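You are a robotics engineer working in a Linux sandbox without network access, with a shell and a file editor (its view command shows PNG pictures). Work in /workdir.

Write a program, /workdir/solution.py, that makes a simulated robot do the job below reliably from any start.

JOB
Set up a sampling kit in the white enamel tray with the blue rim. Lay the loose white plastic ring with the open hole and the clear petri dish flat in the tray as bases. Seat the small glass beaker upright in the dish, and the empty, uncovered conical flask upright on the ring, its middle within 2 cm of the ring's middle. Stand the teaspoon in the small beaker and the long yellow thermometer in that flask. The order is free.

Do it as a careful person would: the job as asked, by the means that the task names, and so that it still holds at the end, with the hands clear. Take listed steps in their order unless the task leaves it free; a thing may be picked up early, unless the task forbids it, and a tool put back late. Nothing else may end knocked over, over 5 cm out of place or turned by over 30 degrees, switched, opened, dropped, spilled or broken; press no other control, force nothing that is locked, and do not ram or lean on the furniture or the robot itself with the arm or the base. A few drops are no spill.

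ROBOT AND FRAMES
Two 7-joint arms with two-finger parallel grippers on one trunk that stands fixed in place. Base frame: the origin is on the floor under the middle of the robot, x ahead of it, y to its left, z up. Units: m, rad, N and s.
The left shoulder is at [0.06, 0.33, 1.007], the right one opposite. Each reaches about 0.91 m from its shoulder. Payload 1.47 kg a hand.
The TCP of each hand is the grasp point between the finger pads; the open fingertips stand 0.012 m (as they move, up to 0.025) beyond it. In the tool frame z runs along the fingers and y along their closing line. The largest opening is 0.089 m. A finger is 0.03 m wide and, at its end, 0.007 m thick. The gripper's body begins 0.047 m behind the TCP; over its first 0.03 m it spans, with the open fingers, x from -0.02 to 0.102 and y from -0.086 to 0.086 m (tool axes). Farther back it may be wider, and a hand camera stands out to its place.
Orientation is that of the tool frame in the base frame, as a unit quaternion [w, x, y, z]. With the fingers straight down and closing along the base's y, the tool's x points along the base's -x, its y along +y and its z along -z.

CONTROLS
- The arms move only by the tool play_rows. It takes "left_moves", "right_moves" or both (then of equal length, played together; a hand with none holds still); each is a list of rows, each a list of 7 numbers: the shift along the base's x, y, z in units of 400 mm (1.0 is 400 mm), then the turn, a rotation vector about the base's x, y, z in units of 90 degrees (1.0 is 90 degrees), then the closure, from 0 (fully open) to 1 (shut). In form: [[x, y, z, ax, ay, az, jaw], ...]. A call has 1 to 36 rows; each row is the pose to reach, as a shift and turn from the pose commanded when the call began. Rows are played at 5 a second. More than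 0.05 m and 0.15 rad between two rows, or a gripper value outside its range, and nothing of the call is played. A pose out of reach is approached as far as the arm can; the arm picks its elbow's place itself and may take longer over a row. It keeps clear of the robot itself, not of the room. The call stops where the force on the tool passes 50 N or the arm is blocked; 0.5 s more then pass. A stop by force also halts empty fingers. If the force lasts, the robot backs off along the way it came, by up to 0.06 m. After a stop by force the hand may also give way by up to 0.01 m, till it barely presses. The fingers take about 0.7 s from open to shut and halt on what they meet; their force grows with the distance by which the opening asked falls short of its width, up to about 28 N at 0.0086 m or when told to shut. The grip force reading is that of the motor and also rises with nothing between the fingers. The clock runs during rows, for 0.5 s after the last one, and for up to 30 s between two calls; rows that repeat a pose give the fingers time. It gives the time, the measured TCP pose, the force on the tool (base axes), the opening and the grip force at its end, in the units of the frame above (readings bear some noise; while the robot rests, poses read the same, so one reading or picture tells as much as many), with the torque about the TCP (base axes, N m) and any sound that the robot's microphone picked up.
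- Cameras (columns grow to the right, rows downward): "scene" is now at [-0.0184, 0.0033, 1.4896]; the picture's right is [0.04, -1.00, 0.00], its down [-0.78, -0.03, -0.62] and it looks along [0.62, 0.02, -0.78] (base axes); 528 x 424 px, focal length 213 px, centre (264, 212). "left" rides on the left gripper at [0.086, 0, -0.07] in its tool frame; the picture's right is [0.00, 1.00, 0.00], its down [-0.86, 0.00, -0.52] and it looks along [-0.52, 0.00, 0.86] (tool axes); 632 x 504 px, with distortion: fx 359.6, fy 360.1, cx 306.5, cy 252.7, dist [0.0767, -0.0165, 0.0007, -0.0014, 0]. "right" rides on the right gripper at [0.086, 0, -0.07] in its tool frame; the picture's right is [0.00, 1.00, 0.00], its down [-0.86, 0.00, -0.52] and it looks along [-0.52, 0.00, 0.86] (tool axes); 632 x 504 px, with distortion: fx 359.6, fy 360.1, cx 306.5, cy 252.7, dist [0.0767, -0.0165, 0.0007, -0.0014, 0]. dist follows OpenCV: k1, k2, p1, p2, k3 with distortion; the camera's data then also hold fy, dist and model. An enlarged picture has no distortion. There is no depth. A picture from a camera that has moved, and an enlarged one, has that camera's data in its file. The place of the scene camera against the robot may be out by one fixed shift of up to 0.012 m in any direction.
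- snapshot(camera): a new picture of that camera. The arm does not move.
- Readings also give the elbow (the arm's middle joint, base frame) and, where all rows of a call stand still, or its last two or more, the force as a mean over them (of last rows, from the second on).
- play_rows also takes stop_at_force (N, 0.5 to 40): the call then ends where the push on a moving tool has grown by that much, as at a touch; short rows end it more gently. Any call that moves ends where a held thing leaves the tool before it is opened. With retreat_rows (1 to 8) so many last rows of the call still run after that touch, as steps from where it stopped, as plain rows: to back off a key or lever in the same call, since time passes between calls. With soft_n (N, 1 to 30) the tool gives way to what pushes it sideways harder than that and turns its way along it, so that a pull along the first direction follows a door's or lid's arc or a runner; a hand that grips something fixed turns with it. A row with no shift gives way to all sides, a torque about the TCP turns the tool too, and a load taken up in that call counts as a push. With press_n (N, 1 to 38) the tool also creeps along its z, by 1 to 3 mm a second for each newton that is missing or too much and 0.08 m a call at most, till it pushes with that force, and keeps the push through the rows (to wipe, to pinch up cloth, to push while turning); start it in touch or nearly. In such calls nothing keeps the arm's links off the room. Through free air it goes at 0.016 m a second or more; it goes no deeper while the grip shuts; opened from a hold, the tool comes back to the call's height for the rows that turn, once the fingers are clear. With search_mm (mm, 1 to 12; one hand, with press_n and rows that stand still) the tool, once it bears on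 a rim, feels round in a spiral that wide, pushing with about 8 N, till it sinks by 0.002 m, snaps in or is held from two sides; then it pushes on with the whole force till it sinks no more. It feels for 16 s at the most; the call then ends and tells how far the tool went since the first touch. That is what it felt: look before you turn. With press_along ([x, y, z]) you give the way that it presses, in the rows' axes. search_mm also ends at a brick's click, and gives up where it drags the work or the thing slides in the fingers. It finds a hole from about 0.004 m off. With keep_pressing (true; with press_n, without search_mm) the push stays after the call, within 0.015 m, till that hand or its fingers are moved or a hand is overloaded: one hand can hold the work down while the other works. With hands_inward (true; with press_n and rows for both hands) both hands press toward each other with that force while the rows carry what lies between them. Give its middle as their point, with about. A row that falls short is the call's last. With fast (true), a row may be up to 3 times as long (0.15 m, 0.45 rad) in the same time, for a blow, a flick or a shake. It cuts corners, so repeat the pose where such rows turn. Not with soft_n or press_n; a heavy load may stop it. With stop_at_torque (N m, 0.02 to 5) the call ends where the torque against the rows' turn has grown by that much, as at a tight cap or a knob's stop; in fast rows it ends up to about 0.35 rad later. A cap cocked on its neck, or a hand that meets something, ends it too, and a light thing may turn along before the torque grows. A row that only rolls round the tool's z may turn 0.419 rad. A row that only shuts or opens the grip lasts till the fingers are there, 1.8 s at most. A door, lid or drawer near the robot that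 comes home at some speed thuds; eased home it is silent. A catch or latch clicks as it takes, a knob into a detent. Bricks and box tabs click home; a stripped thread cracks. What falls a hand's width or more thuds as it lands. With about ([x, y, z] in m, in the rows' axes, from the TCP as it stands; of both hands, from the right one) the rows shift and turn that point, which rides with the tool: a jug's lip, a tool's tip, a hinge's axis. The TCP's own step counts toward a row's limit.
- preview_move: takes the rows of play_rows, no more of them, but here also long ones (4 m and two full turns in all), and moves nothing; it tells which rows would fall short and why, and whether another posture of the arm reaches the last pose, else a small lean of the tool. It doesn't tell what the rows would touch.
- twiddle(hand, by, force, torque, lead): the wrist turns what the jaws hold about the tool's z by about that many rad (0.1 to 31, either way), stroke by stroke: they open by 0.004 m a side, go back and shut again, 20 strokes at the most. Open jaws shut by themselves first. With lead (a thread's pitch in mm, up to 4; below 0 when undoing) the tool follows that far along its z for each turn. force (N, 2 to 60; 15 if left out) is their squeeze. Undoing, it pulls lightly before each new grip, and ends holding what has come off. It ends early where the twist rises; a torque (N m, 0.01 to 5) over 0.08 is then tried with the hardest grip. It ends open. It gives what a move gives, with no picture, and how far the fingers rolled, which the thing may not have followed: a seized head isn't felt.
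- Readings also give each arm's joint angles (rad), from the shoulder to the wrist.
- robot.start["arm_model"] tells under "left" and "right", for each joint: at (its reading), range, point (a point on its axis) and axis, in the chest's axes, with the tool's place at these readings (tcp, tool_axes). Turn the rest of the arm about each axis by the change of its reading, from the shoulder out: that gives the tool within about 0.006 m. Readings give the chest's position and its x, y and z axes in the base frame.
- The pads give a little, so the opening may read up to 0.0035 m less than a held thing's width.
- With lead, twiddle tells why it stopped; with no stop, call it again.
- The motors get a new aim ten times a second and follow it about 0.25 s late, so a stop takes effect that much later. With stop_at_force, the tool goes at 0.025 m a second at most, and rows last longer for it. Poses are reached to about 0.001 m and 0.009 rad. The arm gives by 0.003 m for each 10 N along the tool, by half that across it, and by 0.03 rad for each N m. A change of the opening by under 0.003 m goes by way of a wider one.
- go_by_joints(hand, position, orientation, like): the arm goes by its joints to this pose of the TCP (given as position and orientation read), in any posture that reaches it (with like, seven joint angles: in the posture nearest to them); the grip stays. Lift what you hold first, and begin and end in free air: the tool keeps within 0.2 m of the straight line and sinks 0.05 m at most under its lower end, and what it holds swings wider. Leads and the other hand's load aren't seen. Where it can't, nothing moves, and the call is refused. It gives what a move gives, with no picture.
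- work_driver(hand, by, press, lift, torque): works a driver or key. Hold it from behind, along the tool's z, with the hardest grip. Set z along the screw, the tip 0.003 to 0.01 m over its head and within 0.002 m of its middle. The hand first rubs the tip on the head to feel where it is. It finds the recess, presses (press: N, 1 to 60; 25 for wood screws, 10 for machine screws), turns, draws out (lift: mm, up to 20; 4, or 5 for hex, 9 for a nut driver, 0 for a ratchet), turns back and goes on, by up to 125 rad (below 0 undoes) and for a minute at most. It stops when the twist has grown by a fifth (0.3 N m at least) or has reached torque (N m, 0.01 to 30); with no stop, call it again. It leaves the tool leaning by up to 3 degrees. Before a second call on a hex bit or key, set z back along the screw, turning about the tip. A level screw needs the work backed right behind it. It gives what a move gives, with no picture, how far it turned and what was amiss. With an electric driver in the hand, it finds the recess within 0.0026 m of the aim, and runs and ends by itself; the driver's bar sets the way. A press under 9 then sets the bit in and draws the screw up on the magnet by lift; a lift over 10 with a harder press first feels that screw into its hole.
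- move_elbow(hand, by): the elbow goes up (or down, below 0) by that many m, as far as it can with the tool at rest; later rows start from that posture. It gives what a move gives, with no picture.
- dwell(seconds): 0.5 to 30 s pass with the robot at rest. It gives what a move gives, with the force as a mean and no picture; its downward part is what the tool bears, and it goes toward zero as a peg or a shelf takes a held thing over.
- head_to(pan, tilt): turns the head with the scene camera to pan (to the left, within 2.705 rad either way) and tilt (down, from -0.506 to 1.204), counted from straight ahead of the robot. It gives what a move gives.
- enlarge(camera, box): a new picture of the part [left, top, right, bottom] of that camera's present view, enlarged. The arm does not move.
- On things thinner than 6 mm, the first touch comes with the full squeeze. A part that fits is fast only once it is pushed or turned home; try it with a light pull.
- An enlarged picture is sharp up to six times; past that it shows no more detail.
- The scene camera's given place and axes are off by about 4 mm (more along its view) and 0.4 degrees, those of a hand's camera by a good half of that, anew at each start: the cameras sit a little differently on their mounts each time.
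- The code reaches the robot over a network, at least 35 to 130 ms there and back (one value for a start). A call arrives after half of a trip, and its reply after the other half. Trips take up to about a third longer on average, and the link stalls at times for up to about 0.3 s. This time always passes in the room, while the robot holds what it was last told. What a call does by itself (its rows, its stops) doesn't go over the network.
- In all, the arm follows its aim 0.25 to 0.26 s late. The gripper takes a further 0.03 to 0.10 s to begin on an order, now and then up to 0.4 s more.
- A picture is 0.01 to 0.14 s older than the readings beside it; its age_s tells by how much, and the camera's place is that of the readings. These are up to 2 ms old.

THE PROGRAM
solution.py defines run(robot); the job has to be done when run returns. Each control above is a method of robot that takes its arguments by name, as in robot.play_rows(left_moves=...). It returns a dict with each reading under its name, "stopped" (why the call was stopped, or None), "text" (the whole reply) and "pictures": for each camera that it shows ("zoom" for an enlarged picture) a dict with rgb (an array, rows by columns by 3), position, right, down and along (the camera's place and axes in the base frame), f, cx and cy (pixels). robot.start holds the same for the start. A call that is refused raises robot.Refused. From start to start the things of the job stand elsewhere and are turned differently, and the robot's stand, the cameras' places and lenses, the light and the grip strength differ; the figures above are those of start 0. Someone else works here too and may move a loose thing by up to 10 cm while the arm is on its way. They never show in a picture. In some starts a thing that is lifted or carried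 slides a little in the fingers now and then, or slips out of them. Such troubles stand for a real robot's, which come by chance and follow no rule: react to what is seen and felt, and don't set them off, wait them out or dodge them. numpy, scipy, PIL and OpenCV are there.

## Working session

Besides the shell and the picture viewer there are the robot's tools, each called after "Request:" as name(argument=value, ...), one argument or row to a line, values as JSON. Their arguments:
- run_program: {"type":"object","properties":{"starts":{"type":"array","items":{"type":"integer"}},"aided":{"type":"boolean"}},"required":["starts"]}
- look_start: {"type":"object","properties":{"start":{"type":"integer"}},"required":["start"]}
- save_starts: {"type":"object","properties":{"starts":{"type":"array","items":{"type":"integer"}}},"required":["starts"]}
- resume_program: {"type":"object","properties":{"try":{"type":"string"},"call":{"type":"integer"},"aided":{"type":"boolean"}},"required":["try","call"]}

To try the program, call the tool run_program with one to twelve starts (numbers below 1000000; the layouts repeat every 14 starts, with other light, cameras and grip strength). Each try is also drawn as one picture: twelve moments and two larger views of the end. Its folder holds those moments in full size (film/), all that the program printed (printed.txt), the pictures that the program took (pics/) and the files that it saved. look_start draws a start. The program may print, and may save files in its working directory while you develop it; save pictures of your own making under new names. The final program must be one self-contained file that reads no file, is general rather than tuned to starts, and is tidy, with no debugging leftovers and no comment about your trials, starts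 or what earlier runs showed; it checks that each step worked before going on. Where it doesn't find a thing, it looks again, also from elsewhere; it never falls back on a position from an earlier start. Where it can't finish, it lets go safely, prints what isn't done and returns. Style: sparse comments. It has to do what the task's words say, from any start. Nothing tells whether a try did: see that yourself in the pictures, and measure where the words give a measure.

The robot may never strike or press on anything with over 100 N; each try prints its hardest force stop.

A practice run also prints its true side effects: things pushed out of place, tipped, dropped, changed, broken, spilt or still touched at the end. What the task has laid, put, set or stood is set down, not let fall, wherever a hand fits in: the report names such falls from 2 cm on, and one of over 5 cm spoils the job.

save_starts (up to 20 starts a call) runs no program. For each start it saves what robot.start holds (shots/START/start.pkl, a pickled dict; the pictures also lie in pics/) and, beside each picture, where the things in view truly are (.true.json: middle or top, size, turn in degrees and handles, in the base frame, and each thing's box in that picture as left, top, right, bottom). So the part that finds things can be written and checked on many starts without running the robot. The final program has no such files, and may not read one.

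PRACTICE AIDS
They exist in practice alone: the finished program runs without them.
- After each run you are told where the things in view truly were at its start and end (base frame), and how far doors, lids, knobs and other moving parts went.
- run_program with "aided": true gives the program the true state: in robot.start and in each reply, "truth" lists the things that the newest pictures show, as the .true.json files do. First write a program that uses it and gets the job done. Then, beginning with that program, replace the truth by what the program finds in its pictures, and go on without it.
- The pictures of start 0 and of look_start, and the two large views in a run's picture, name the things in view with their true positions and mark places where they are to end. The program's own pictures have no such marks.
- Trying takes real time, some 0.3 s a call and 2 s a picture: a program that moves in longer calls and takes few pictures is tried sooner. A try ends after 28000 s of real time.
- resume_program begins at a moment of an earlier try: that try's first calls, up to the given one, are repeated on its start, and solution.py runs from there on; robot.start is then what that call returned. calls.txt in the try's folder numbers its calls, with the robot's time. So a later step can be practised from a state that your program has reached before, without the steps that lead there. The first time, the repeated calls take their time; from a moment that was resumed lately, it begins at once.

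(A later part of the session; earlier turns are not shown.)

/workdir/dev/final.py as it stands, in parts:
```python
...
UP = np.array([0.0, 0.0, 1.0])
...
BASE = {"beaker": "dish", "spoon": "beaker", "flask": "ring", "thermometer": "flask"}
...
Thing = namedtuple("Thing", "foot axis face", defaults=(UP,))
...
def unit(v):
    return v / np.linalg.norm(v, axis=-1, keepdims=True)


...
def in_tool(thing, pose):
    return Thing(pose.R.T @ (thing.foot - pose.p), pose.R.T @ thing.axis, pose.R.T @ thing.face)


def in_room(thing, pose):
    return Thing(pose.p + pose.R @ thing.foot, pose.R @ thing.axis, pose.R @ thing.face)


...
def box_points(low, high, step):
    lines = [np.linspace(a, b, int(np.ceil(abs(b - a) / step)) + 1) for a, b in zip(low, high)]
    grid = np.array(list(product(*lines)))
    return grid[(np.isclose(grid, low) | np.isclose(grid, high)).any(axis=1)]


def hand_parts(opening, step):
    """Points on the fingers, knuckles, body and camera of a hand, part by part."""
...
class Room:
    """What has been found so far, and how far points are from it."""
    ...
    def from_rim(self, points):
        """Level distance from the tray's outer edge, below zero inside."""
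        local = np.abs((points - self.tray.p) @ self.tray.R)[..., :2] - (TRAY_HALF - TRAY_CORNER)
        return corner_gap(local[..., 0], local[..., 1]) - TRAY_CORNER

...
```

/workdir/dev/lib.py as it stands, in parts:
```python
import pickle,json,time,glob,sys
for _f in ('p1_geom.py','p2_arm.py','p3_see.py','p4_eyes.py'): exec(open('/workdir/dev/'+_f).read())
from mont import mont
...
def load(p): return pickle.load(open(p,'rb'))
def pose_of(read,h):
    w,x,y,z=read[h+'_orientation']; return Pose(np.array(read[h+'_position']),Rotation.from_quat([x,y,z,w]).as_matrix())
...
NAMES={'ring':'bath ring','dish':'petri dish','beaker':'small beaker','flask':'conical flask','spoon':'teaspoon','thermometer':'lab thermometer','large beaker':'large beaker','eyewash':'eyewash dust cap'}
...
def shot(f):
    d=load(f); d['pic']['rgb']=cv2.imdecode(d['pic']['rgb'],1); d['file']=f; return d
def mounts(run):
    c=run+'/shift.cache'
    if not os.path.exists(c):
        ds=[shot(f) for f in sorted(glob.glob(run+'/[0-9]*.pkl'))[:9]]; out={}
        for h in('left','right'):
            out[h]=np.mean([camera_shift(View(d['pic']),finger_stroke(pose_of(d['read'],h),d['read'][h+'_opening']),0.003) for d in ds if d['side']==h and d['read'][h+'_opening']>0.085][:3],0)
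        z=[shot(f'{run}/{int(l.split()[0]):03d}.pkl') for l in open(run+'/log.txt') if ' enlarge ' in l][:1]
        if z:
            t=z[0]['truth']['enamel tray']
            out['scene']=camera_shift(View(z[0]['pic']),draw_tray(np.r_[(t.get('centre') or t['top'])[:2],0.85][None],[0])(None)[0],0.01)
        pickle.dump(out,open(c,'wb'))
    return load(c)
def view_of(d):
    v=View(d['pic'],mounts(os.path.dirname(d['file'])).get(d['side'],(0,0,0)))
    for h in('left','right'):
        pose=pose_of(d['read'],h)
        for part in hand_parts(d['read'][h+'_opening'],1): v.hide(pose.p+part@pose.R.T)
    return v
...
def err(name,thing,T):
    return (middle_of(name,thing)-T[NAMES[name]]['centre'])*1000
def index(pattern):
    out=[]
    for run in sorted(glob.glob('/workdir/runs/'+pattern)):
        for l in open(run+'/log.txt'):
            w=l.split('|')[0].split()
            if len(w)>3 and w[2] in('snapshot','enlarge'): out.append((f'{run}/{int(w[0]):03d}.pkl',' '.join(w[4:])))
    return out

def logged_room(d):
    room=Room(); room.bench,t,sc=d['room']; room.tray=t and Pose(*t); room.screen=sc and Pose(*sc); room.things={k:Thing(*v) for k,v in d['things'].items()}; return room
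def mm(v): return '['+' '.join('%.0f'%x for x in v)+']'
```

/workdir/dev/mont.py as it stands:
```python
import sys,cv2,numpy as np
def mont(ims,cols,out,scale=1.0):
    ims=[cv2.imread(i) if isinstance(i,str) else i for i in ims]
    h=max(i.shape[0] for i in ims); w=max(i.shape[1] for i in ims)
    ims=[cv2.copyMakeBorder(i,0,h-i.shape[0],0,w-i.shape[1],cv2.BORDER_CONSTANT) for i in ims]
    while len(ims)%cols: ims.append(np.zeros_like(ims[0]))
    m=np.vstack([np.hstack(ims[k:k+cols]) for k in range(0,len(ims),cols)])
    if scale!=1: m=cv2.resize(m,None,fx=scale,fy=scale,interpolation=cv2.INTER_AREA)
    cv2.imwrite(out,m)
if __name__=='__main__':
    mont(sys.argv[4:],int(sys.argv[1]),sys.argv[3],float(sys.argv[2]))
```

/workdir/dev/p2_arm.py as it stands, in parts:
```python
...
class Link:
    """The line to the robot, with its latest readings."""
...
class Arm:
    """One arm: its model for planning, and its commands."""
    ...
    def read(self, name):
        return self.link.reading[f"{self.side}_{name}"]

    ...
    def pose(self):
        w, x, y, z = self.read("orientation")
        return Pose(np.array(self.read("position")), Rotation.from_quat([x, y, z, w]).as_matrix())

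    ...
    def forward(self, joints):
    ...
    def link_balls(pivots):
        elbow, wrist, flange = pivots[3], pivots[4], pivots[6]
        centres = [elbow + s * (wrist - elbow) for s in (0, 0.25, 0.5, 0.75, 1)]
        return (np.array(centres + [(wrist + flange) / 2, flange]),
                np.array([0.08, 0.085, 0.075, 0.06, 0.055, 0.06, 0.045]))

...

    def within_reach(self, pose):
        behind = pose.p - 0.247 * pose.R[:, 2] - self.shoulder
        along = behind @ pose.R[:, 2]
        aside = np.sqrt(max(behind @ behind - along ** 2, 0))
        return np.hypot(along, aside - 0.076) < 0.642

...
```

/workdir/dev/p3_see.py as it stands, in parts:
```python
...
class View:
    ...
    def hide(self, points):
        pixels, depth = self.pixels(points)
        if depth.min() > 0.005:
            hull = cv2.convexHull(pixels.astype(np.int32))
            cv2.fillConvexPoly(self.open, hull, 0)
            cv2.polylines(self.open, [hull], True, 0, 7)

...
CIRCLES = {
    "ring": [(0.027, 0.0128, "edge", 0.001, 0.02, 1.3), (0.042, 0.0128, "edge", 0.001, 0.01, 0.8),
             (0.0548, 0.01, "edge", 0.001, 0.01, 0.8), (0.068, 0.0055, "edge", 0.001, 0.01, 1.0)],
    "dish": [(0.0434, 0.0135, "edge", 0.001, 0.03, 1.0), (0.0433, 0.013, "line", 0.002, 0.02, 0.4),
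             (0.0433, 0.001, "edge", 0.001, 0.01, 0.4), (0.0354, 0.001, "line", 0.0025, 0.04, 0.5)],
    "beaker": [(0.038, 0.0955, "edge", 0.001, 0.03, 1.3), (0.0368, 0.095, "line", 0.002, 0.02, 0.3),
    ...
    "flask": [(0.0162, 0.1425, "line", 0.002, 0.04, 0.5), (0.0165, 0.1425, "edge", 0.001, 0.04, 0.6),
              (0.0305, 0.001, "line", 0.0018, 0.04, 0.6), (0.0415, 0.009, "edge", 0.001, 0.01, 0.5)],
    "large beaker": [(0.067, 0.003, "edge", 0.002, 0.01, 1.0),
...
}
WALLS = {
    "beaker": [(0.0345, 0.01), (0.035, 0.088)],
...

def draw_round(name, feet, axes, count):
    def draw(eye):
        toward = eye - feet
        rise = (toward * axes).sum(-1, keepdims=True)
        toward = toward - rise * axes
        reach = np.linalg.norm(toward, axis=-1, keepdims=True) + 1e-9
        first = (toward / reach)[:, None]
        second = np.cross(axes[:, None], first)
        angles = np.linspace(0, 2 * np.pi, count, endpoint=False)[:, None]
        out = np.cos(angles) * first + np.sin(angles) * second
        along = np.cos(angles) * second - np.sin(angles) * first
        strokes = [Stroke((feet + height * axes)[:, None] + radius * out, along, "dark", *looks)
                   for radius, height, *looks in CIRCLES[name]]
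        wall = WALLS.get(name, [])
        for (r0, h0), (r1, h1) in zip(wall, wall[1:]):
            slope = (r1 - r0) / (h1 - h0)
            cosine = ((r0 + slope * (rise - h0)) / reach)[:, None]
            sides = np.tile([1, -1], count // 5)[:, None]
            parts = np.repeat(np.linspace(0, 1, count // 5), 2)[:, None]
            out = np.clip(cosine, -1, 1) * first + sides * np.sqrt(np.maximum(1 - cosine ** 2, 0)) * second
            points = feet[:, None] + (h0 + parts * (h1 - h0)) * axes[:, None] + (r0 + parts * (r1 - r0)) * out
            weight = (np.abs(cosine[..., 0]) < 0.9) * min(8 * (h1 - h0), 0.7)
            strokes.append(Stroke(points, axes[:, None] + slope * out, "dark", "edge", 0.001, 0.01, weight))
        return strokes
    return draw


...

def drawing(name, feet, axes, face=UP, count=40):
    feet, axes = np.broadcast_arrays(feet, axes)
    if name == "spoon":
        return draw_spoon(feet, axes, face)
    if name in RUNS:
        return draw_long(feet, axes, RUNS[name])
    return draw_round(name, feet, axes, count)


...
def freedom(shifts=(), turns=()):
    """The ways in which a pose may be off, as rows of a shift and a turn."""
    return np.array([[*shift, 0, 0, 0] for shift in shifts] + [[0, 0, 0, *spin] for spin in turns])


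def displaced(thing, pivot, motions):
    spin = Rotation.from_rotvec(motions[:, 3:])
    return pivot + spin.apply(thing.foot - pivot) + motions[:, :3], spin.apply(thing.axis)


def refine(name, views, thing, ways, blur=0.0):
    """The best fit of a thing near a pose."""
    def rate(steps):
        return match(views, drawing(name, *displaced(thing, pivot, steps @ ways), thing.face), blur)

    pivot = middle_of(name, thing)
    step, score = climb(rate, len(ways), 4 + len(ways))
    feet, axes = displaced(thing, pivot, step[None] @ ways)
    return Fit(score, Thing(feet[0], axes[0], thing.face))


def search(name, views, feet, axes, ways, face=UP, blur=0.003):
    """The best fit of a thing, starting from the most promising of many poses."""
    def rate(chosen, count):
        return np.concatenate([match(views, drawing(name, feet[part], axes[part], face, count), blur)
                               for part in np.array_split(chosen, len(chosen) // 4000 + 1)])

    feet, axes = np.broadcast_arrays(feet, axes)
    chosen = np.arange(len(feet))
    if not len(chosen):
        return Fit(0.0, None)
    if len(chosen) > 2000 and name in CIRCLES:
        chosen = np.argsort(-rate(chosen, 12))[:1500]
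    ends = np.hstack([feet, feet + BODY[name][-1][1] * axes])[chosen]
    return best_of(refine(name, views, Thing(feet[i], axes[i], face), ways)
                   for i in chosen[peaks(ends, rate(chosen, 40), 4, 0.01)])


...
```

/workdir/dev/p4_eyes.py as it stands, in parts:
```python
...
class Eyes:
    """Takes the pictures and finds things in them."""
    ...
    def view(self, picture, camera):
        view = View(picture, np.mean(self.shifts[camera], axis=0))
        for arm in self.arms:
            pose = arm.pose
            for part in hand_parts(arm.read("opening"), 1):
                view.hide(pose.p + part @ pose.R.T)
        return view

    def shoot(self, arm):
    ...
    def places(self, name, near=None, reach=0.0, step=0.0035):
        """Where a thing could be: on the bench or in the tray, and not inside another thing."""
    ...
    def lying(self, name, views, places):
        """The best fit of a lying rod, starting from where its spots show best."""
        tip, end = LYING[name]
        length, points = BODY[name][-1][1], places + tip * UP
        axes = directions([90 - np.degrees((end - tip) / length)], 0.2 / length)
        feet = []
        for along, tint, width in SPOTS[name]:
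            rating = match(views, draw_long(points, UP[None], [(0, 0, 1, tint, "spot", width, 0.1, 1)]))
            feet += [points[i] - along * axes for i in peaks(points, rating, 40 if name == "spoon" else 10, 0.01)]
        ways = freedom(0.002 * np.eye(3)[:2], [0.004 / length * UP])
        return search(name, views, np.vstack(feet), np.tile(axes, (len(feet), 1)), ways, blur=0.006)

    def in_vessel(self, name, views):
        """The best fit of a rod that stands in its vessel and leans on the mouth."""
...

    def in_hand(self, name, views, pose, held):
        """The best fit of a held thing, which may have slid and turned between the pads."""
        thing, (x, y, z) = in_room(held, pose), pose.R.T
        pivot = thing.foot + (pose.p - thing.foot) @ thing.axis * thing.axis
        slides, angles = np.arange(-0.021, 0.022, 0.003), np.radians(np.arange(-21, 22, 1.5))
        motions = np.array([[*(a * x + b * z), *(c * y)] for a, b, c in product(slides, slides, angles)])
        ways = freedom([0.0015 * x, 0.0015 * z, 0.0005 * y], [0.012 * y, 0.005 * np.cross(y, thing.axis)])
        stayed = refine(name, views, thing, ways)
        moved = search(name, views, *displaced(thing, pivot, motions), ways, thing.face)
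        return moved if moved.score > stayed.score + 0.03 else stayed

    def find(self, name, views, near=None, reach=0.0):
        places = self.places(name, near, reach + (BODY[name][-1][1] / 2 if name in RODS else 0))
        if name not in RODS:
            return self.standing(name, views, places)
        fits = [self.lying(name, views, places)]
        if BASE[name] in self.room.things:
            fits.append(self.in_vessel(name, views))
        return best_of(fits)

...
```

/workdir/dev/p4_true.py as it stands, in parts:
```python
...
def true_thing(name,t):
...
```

View /workdir/pics/a.png

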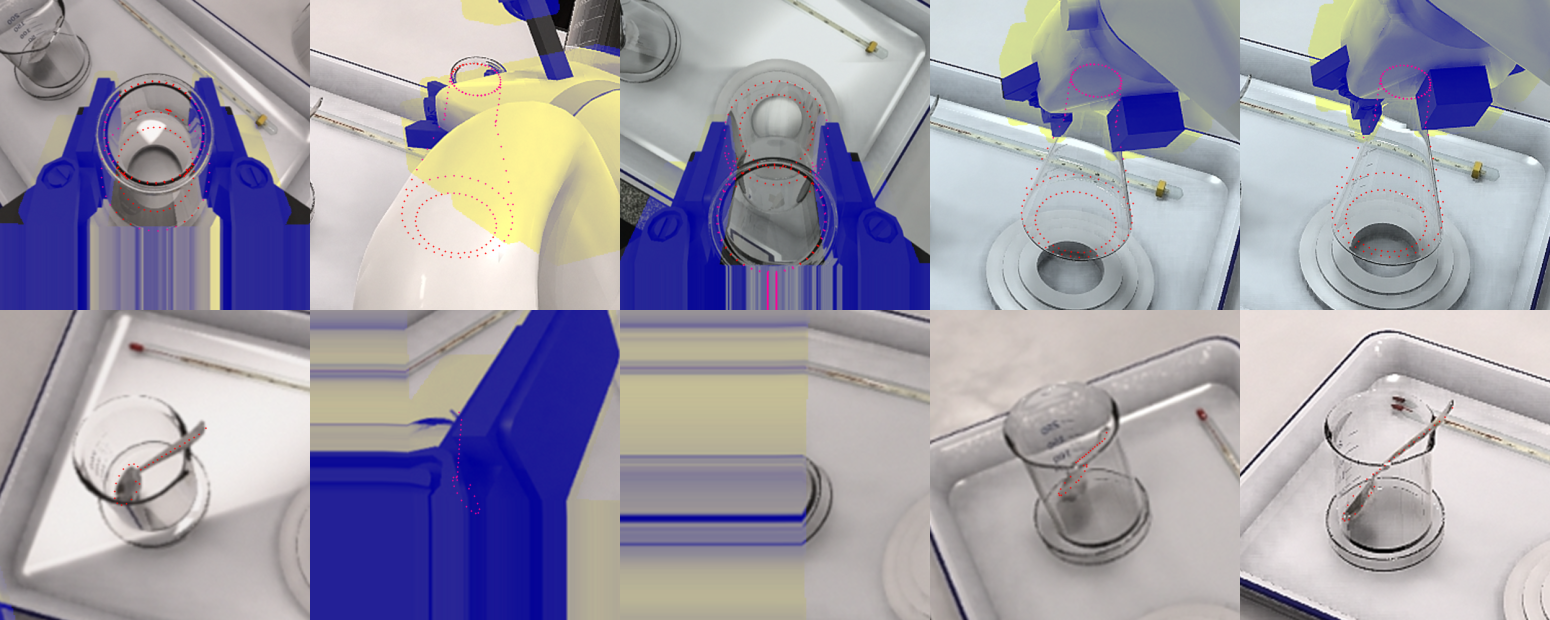

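```bash
cd /workdir/dev; python - <<'E'
s=open('p3_see.py').read()
s=s.replace('''             (0.0433, 0.001, "edge", 0.001, 0.01, 0.4), (0.0354, 0.001, "line", 0.0025, 0.04, 0.5)],''','''             (0.0433, 0.001, "edge", 0.001, 0.01, 0.4)],''')
s=s.replace('''              (0.0305, 0.001, "line", 0.0018, 0.04, 0.6), (0.0415, 0.009, "edge", 0.001, 0.01, 0.5)],''','''              (0.0415, 0.009, "edge", 0.001, 0.01, 0.5)],''')
s=s.replace('''WALLS = {''','''# These dark circles show only where the glass stands on something.
FOOTPRINTS = {"dish": [(0.0354, 0.001, "line", 0.0025, 0.04, 0.5)],
              "flask": [(0.0305, 0.001, "line", 0.0018, 0.04, 0.6)]}
WALLS = {''')
s=s.replace('''def draw_round(name, feet, axes, count):
    def draw(eye):''','''def draw_round(name, feet, axes, lifted, count):
    circles = CIRCLES[name] + ([] if lifted else FOOTPRINTS.get(name, []))

    def draw(eye):''').replace("for radius, height, *looks in CIRCLES[name]]","for radius, height, *looks in circles]")
s=s.replace("def drawing(name, feet, axes, face=UP, count=40):","def drawing(name, feet, axes, face=UP, lifted=False, count=40):").replace("draw_round(name, feet, axes, count)","draw_round(name, feet, axes, lifted, count)")
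s=s.replace("def refine(name, views, thing, ways, blur=0.0):","def refine(name, views, thing, ways, lifted=False):").replace("steps @ ways), thing.face), blur)","steps @ ways), thing.face, lifted))")
s=s.replace("ways, face=UP, blur=0.003):","ways, face=UP, lifted=False):").replace("axes[part], face, count), blur)","axes[part], face, lifted, count), blur)").replace("axes[i], face), ways)","axes[i], face), ways, lifted)")
s=s.replace('''    chosen = np.arange(len(feet))
''','''    chosen, blur = np.arange(len(feet)), 0.003 if name in CIRCLES else 0.005
''')
open('p3_see.py','w').write(s)

s=open('p2_arm.py').read()
s=s.replace('''    def within_reach(''','''    def outline(self):
        """Convex clouds of points that together cover the arm."""
        pose, (centres, radii) = self.pose, self.link_balls(self.forward(self.joints)[1])
        ball = unit(box_points(-np.ones(3), np.ones(3), 1))
        return ([pose.p + part @ pose.R.T for part in hand_parts(self.read("opening"), 1)]
                + [centre + radius * ball for centre, radius in zip(centres, radii)])

    def within_reach(''')
open('p2_arm.py','w').write(s)

s=open('p4_eyes.py').read()
s=s.replace('''            pose = arm.pose
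            for part in hand_parts(arm.read("opening"), 1):
                view.hide(pose.p + part @ pose.R.T)
''','''            for part in arm.outline():
                view.hide(part)
''').replace("ways, blur=0.006)","ways)")
old=s[s.index('    def in_hand('):s.index('    def find(')]
new='''    def in_hand(self, name, views, pose, grasped, last):
        """The best fit of a held thing, which may have slid and turned between the pads."""
        thing, (x, y, z) = in_room(grasped, pose), pose.R.T
        pivot = thing.foot + (pose.p - thing.foot) @ thing.axis * thing.axis
        slides, angles = np.arange(-0.021, 0.022, 0.003), np.radians(np.arange(-21, 22, 1.5))
        motions = np.array([[*(a * x + b * z), *(c * y)] for a, b, c in product(slides, slides, angles)])
        ways = freedom([0.001 * x, 0.001 * z, 0.0005 * y], [0.008 * y, 0.005 * np.cross(y, thing.axis)])
        stayed = refine(name, views, thing, ways, True)
        moved = search(name, views, *displaced(thing, pivot, motions), ways, thing.face, True)
        jump = min(np.linalg.norm(moved.thing.foot - in_room(held, pose).foot) for held in (grasped, last))
        return moved if moved.score > stayed.score + 0.03 + 2 * jump else stayed

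'''
s=s.replace(old,new)
open('p4_eyes.py','w').write(s)

s=open('lib.py').read()
old=s[s.index("    for h in('left','right'):\n        pose=pose_of"):s.index("    return v\n")]
s=s.replace(old,'''    LINK.reading.update(d['read'])
    for arm in ARMS:
        for part in arm.outline(): v.hide(part)
''')
s+='''
class _R: start=load('/workdir/shots/0/start.pkl')
LINK=Link(_R); ARMS=[Arm(LINK,h,Room()) for h in('left','right')]
'''
open('lib.py','w').write(s)
E
cat > t19.py <<'E'
exec(open('lib.py').read())
for name in sys.argv[2:]:
  own=None; nominal={}; rows=[]
  for f,t in index(sys.argv[1]):
    if t==f'at {name}': nominal=None
    if not t.startswith('align '+name): continue
    d=shot(f)
    if d['side']!='scene': own=view_of(d); nominal=nominal or Thing(*d['held']); continue
    if d['pic']['f']<400 or abs(d['pic']['cx']-264)<1e-9: continue
    v=view_of(d); room=logged_room(d); eyes=Eyes(None,room,[]); pose=pose_of(d['read'],d['arm'])
    fit=eyes.in_hand(name,[v] if name=='spoon' else [own,v],pose,nominal,nominal); h=in_tool(fit.thing,pose)
    print(f[14:-4],t[6:],'%.2f'%fit.score,mm(err(name,fit.thing,d['truth'])),'nominal',mm(err(name,in_room(nominal,pose),d['truth'])),'dfoot',mm((h.foot-nominal.foot)*1000),flush=True)
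E
export OMP_NUM_THREADS=1; (python t19.py '010*' flask > /tmp/a.txt & python t19.py '010*' beaker spoon dish ring > /tmp/b.txt; wait); head -12 /tmp/a.txt; cat /tmp/b.txt
```

```text
010_start0/120 flask 0.055 0.42 [-2 -2 -2] nominal [-1 0 0] dfoot [-4 1 -2]
010_start2/126 flask 0.055 0.36 [-0 -1 -5] nominal [-0 -1 -0] dfoot [-2 0 5]
010_start2/129 flask 0.055 0.35 [-2 -2 -5] nominal [-1 -2 -0] dfoot [-3 0 4]
010_start2/133 flask 0.018 0.36 [-1 -1 -5] nominal [-1 -1 -1] dfoot [-1 -0 5]
010_start2/139 flask 0.055 0.32 [0 -1 -3] nominal [-1 -1 0] dfoot [-0 3 4]
010_start2/142 flask 0.055 0.33 [-1 -1 -4] nominal [-0 -1 0] dfoot [-0 -1 5]
010_start2/145 flask 0.055 0.34 [-3 -2 -5] nominal [-1 -2 1] dfoot [-2 -1 6]
010_start2/149 flask 0.018 0.35 [-2 -1 -4] nominal [-1 -1 -0] dfoot [-0 -0 4]
010_start2/155 flask 0.055 0.34 [-2 -1 -5] nominal [-1 -1 -0] dfoot [-1 -0 5]
010_start2/159 flask 0.018 0.36 [-2 -1 -6] nominal [-1 -1 -1] dfoot [-0 1 6]
010_start2/165 flask 0.055 0.33 [-2 -1 -5] nominal [-0 -1 0] dfoot [-2 -1 5]
010_start2/169 flask 0.018 0.37 [-2 -1 -6] nominal [-1 -1 -0] dfoot [-1 -0 6]
010_start0/048 beaker 0.055 0.47 [1 -1 -0] nominal [-1 1 0] dfoot [2 -1 1]
010_start0/052 beaker 0.018 0.46 [-1 -1 -0] nominal [-1 -0 1] dfoot [0 1 1]
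010_start2/048 beaker 0.055 0.45 [0 0 -0] nominal [1 1 -0] dfoot [0 1 0]
010_start2/052 beaker 0.018 0.47 [1 -1 2] nominal [1 1 -1] dfoot [2 1 -3]
010_start3/048 beaker 0.055 0.47 [1 0 -2] nominal [0 1 -1] dfoot [1 -1 1]
010_start3/051 beaker 0.055 0.47 [1 -0 -1] nominal [0 1 -1] dfoot [1 -2 1]
010_start3/054 beaker 0.055 0.48 [0 -0 -1] nominal [-0 1 -0] dfoot [1 -1 1]
010_start3/059 beaker 0.055 0.46 [1 0 -2] nominal [1 1 -1] dfoot [1 -0 1]
010_start3/062 beaker 0.055 0.47 [1 -0 -0] nominal [0 1 -1] dfoot [2 -0 0]
010_start3/065 beaker 0.055 0.40 [5 0 -6] nominal [4 0 -7] dfoot [2 -1 -0]
010_start3/069 beaker 0.018 0.38 [4 -1 -1] nominal [3 -0 -6] dfoot [7 1 -4]
010_start3/072 beaker 0.018 0.42 [2 0 -1] nominal [4 1 -7] dfoot [3 3 -5]
010_start3/075 beaker 0.018 0.40 [1 -1 0] nominal [3 0 -7] dfoot [3 1 -7]
010_start0/071 spoon 0.121 0.36 [0 -3 -1] nominal [1 -1 1] dfoot [-2 1 -1]
010_start0/075 spoon 0.060 0.34 [2 -2 -0] nominal [1 -1 1] dfoot [-2 -5 -1]
010_start0/079 spoon 0.018 0.35 [1 -3 1] nominal [2 -0 2] dfoot [-1 -1 1]
010_start2/071 spoon 0.121 0.48 [2 -2 -4] nominal [0 -0 -0] dfoot [-3 -1 1]
010_start2/075 spoon 0.060 0.39 [2 -2 1] nominal [0 0 0] dfoot [1 -2 2]
010_start2/079 spoon 0.018 0.42 [2 -2 2] nominal [1 0 0] dfoot [2 -2 2]
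010_start0/026 dish 0.055 0.62 [-0 1 0] nominal [-0 3 -1] dfoot [-0 2 -1]
010_start0/027 dish 0.055 0.64 [0 -0 1] nominal [-0 3 -1] dfoot [0 3 -3]
010_start0/031 dish 0.018 0.64 [0 -1 1] nominal [-0 2 -1] dfoot [1 3 -1]
010_start2/026 dish 0.055 0.61 [1 0 2] nominal [1 2 0] dfoot [-0 2 -2]
010_start2/027 dish 0.055 0.62 [1 0 2] nominal [1 2 0] dfoot [-1 2 -1]
010_start2/031 dish 0.018 0.62 [0 -0 2] nominal [2 1 0] dfoot [-1 2 -1]
010_start0/099 ring 0.055 0.44 [1 0 0] nominal [0 0 -0] dfoot [0 -0 -0]
010_start0/103 ring 0.018 0.48 [0 -0 -0] nominal [0 -1 -0] dfoot [-0 -0 -0]
010_start2/105 ring 0.055 0.46 [1 -1 1] nominal [0 1 -0] dfoot [2 1 -1]
010_start2/109 ring 0.018 0.50 [2 1 0] nominal [0 2 1] dfoot [2 -0 0]
```

```bash
cd /workdir/dev; cat > t22.py <<'E'
exec(open('lib.py').read())
name=sys.argv[2]; groups={}
for f,t in index(sys.argv[1]):
    if t.startswith('survey') and t!='survey 1' or t in('put '+name,'put '+BASE[name]): groups.setdefault((f[14:-8],t),[]).append(f)
for (run,t),fs in groups.items():
    if t.startswith('survey') and t[-1] in '456': continue
    ds=[shot(f) for f in fs]; ds=[d for d in ds if d['side']!='scene' or d['pic']['f']>400]; vs=[view_of(d) for d in ds]; d=ds[-1]; T=d['truth']
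    room=logged_room(d); eyes=Eyes(None,room,[]); room.things[BASE[name]]=true_thing(BASE[name],T[NAMES[BASE[name]]])
    if room.from_rim(room.things[BASE[name]].foot)>0: continue
    inside=T[NAMES[name]]['centre'][2]>0.9; out=f'{run} {t} {"IN" if inside else "out"}'
    for label,v in(('all',vs),('zoom',vs[-1:]),('own',vs[:1])):
        fit=eyes.in_vessel(name,v); out+=f' | {label} {fit.score:.2f} '+(mm(err(name,fit.thing,T)) if inside else '')
    if inside:
        pl=eyes.places(name); fit=eyes.lying(name,vs,pl); out+=f' | false lying {fit.score:.2f} {fit.thing.foot.round(2)}'
    print(out,flush=True)
E
export OMP_NUM_THREADS=1; (python t22.py '010_start[02]' spoon > /tmp/a.txt & python t22.py '009_*' spoon > /tmp/b.txt; wait); cat /tmp/a.txt /tmp/b.txt
```

```text
010_start0 put beaker out | all 0.25  | zoom 0.52  | own 0.56 
010_start0 put spoon IN | all 0.37 [1 0 -4] | zoom 0.47 [-10 1 -3] | own 0.53 [-0 3 -1] | false lying 0.43 [ 0.34 -0.28  0.86]
010_start0 survey 2 IN | all 0.16 [-0 0 -3] | zoom 0.37 [1 1 -3] | own 0.65 [-28 23 7] | false lying 0.31 [ 0.82 -0.09  0.86]
010_start0 survey 3 IN | all 0.19 [-27 21 6] | zoom 0.43 [-13 3 -4] | own 0.66 [-27 22 6] | false lying 0.33 [ 0.82 -0.09  0.86]
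010_start2 put beaker out | all 0.27  | zoom 0.39  | own 0.56 
010_start2 put spoon IN | all 0.41 [2 -1 -2] | zoom 0.45 [-15 5 -8] | own 0.53 [1 1 1] | false lying 0.41 [ 0.34 -0.27  0.86]
010_start2 survey 2 IN | all 0.17 [-27 44 3] | zoom 0.42 [-13 5 -9] | own 0.52 [-28 44 3] | false lying 0.29 [0.82 0.26 0.86]
010_start2 survey 3 IN | all 0.20 [-0 1 -3] | zoom 0.43 [-11 6 -9] | own 0.52 [-26 45 3] | false lying 0.31 [0.83 0.26 0.86]
009_start0 put beaker out | all 0.17  | zoom 0.40  | own 0.54 
009_start0 survey 2 out | all 0.16  | zoom 0.33  | own 0.53 
009_start0 survey 3 out | all 0.18  | zoom 0.48  | own 0.53 
009_start2 put beaker out | all 0.24  | zoom 0.39  | own 0.56 
009_start2 survey 2 out | all 0.15  | zoom 0.39  | own 0.52 
009_start2 survey 3 out | all 0.18  | zoom 0.39  | own 0.52 
009_start3 put beaker out | all 0.37  | zoom 0.36  | own 0.56 
009_start3 survey 3 out | all 0.13  | zoom 0.30  | own 0.48 
```

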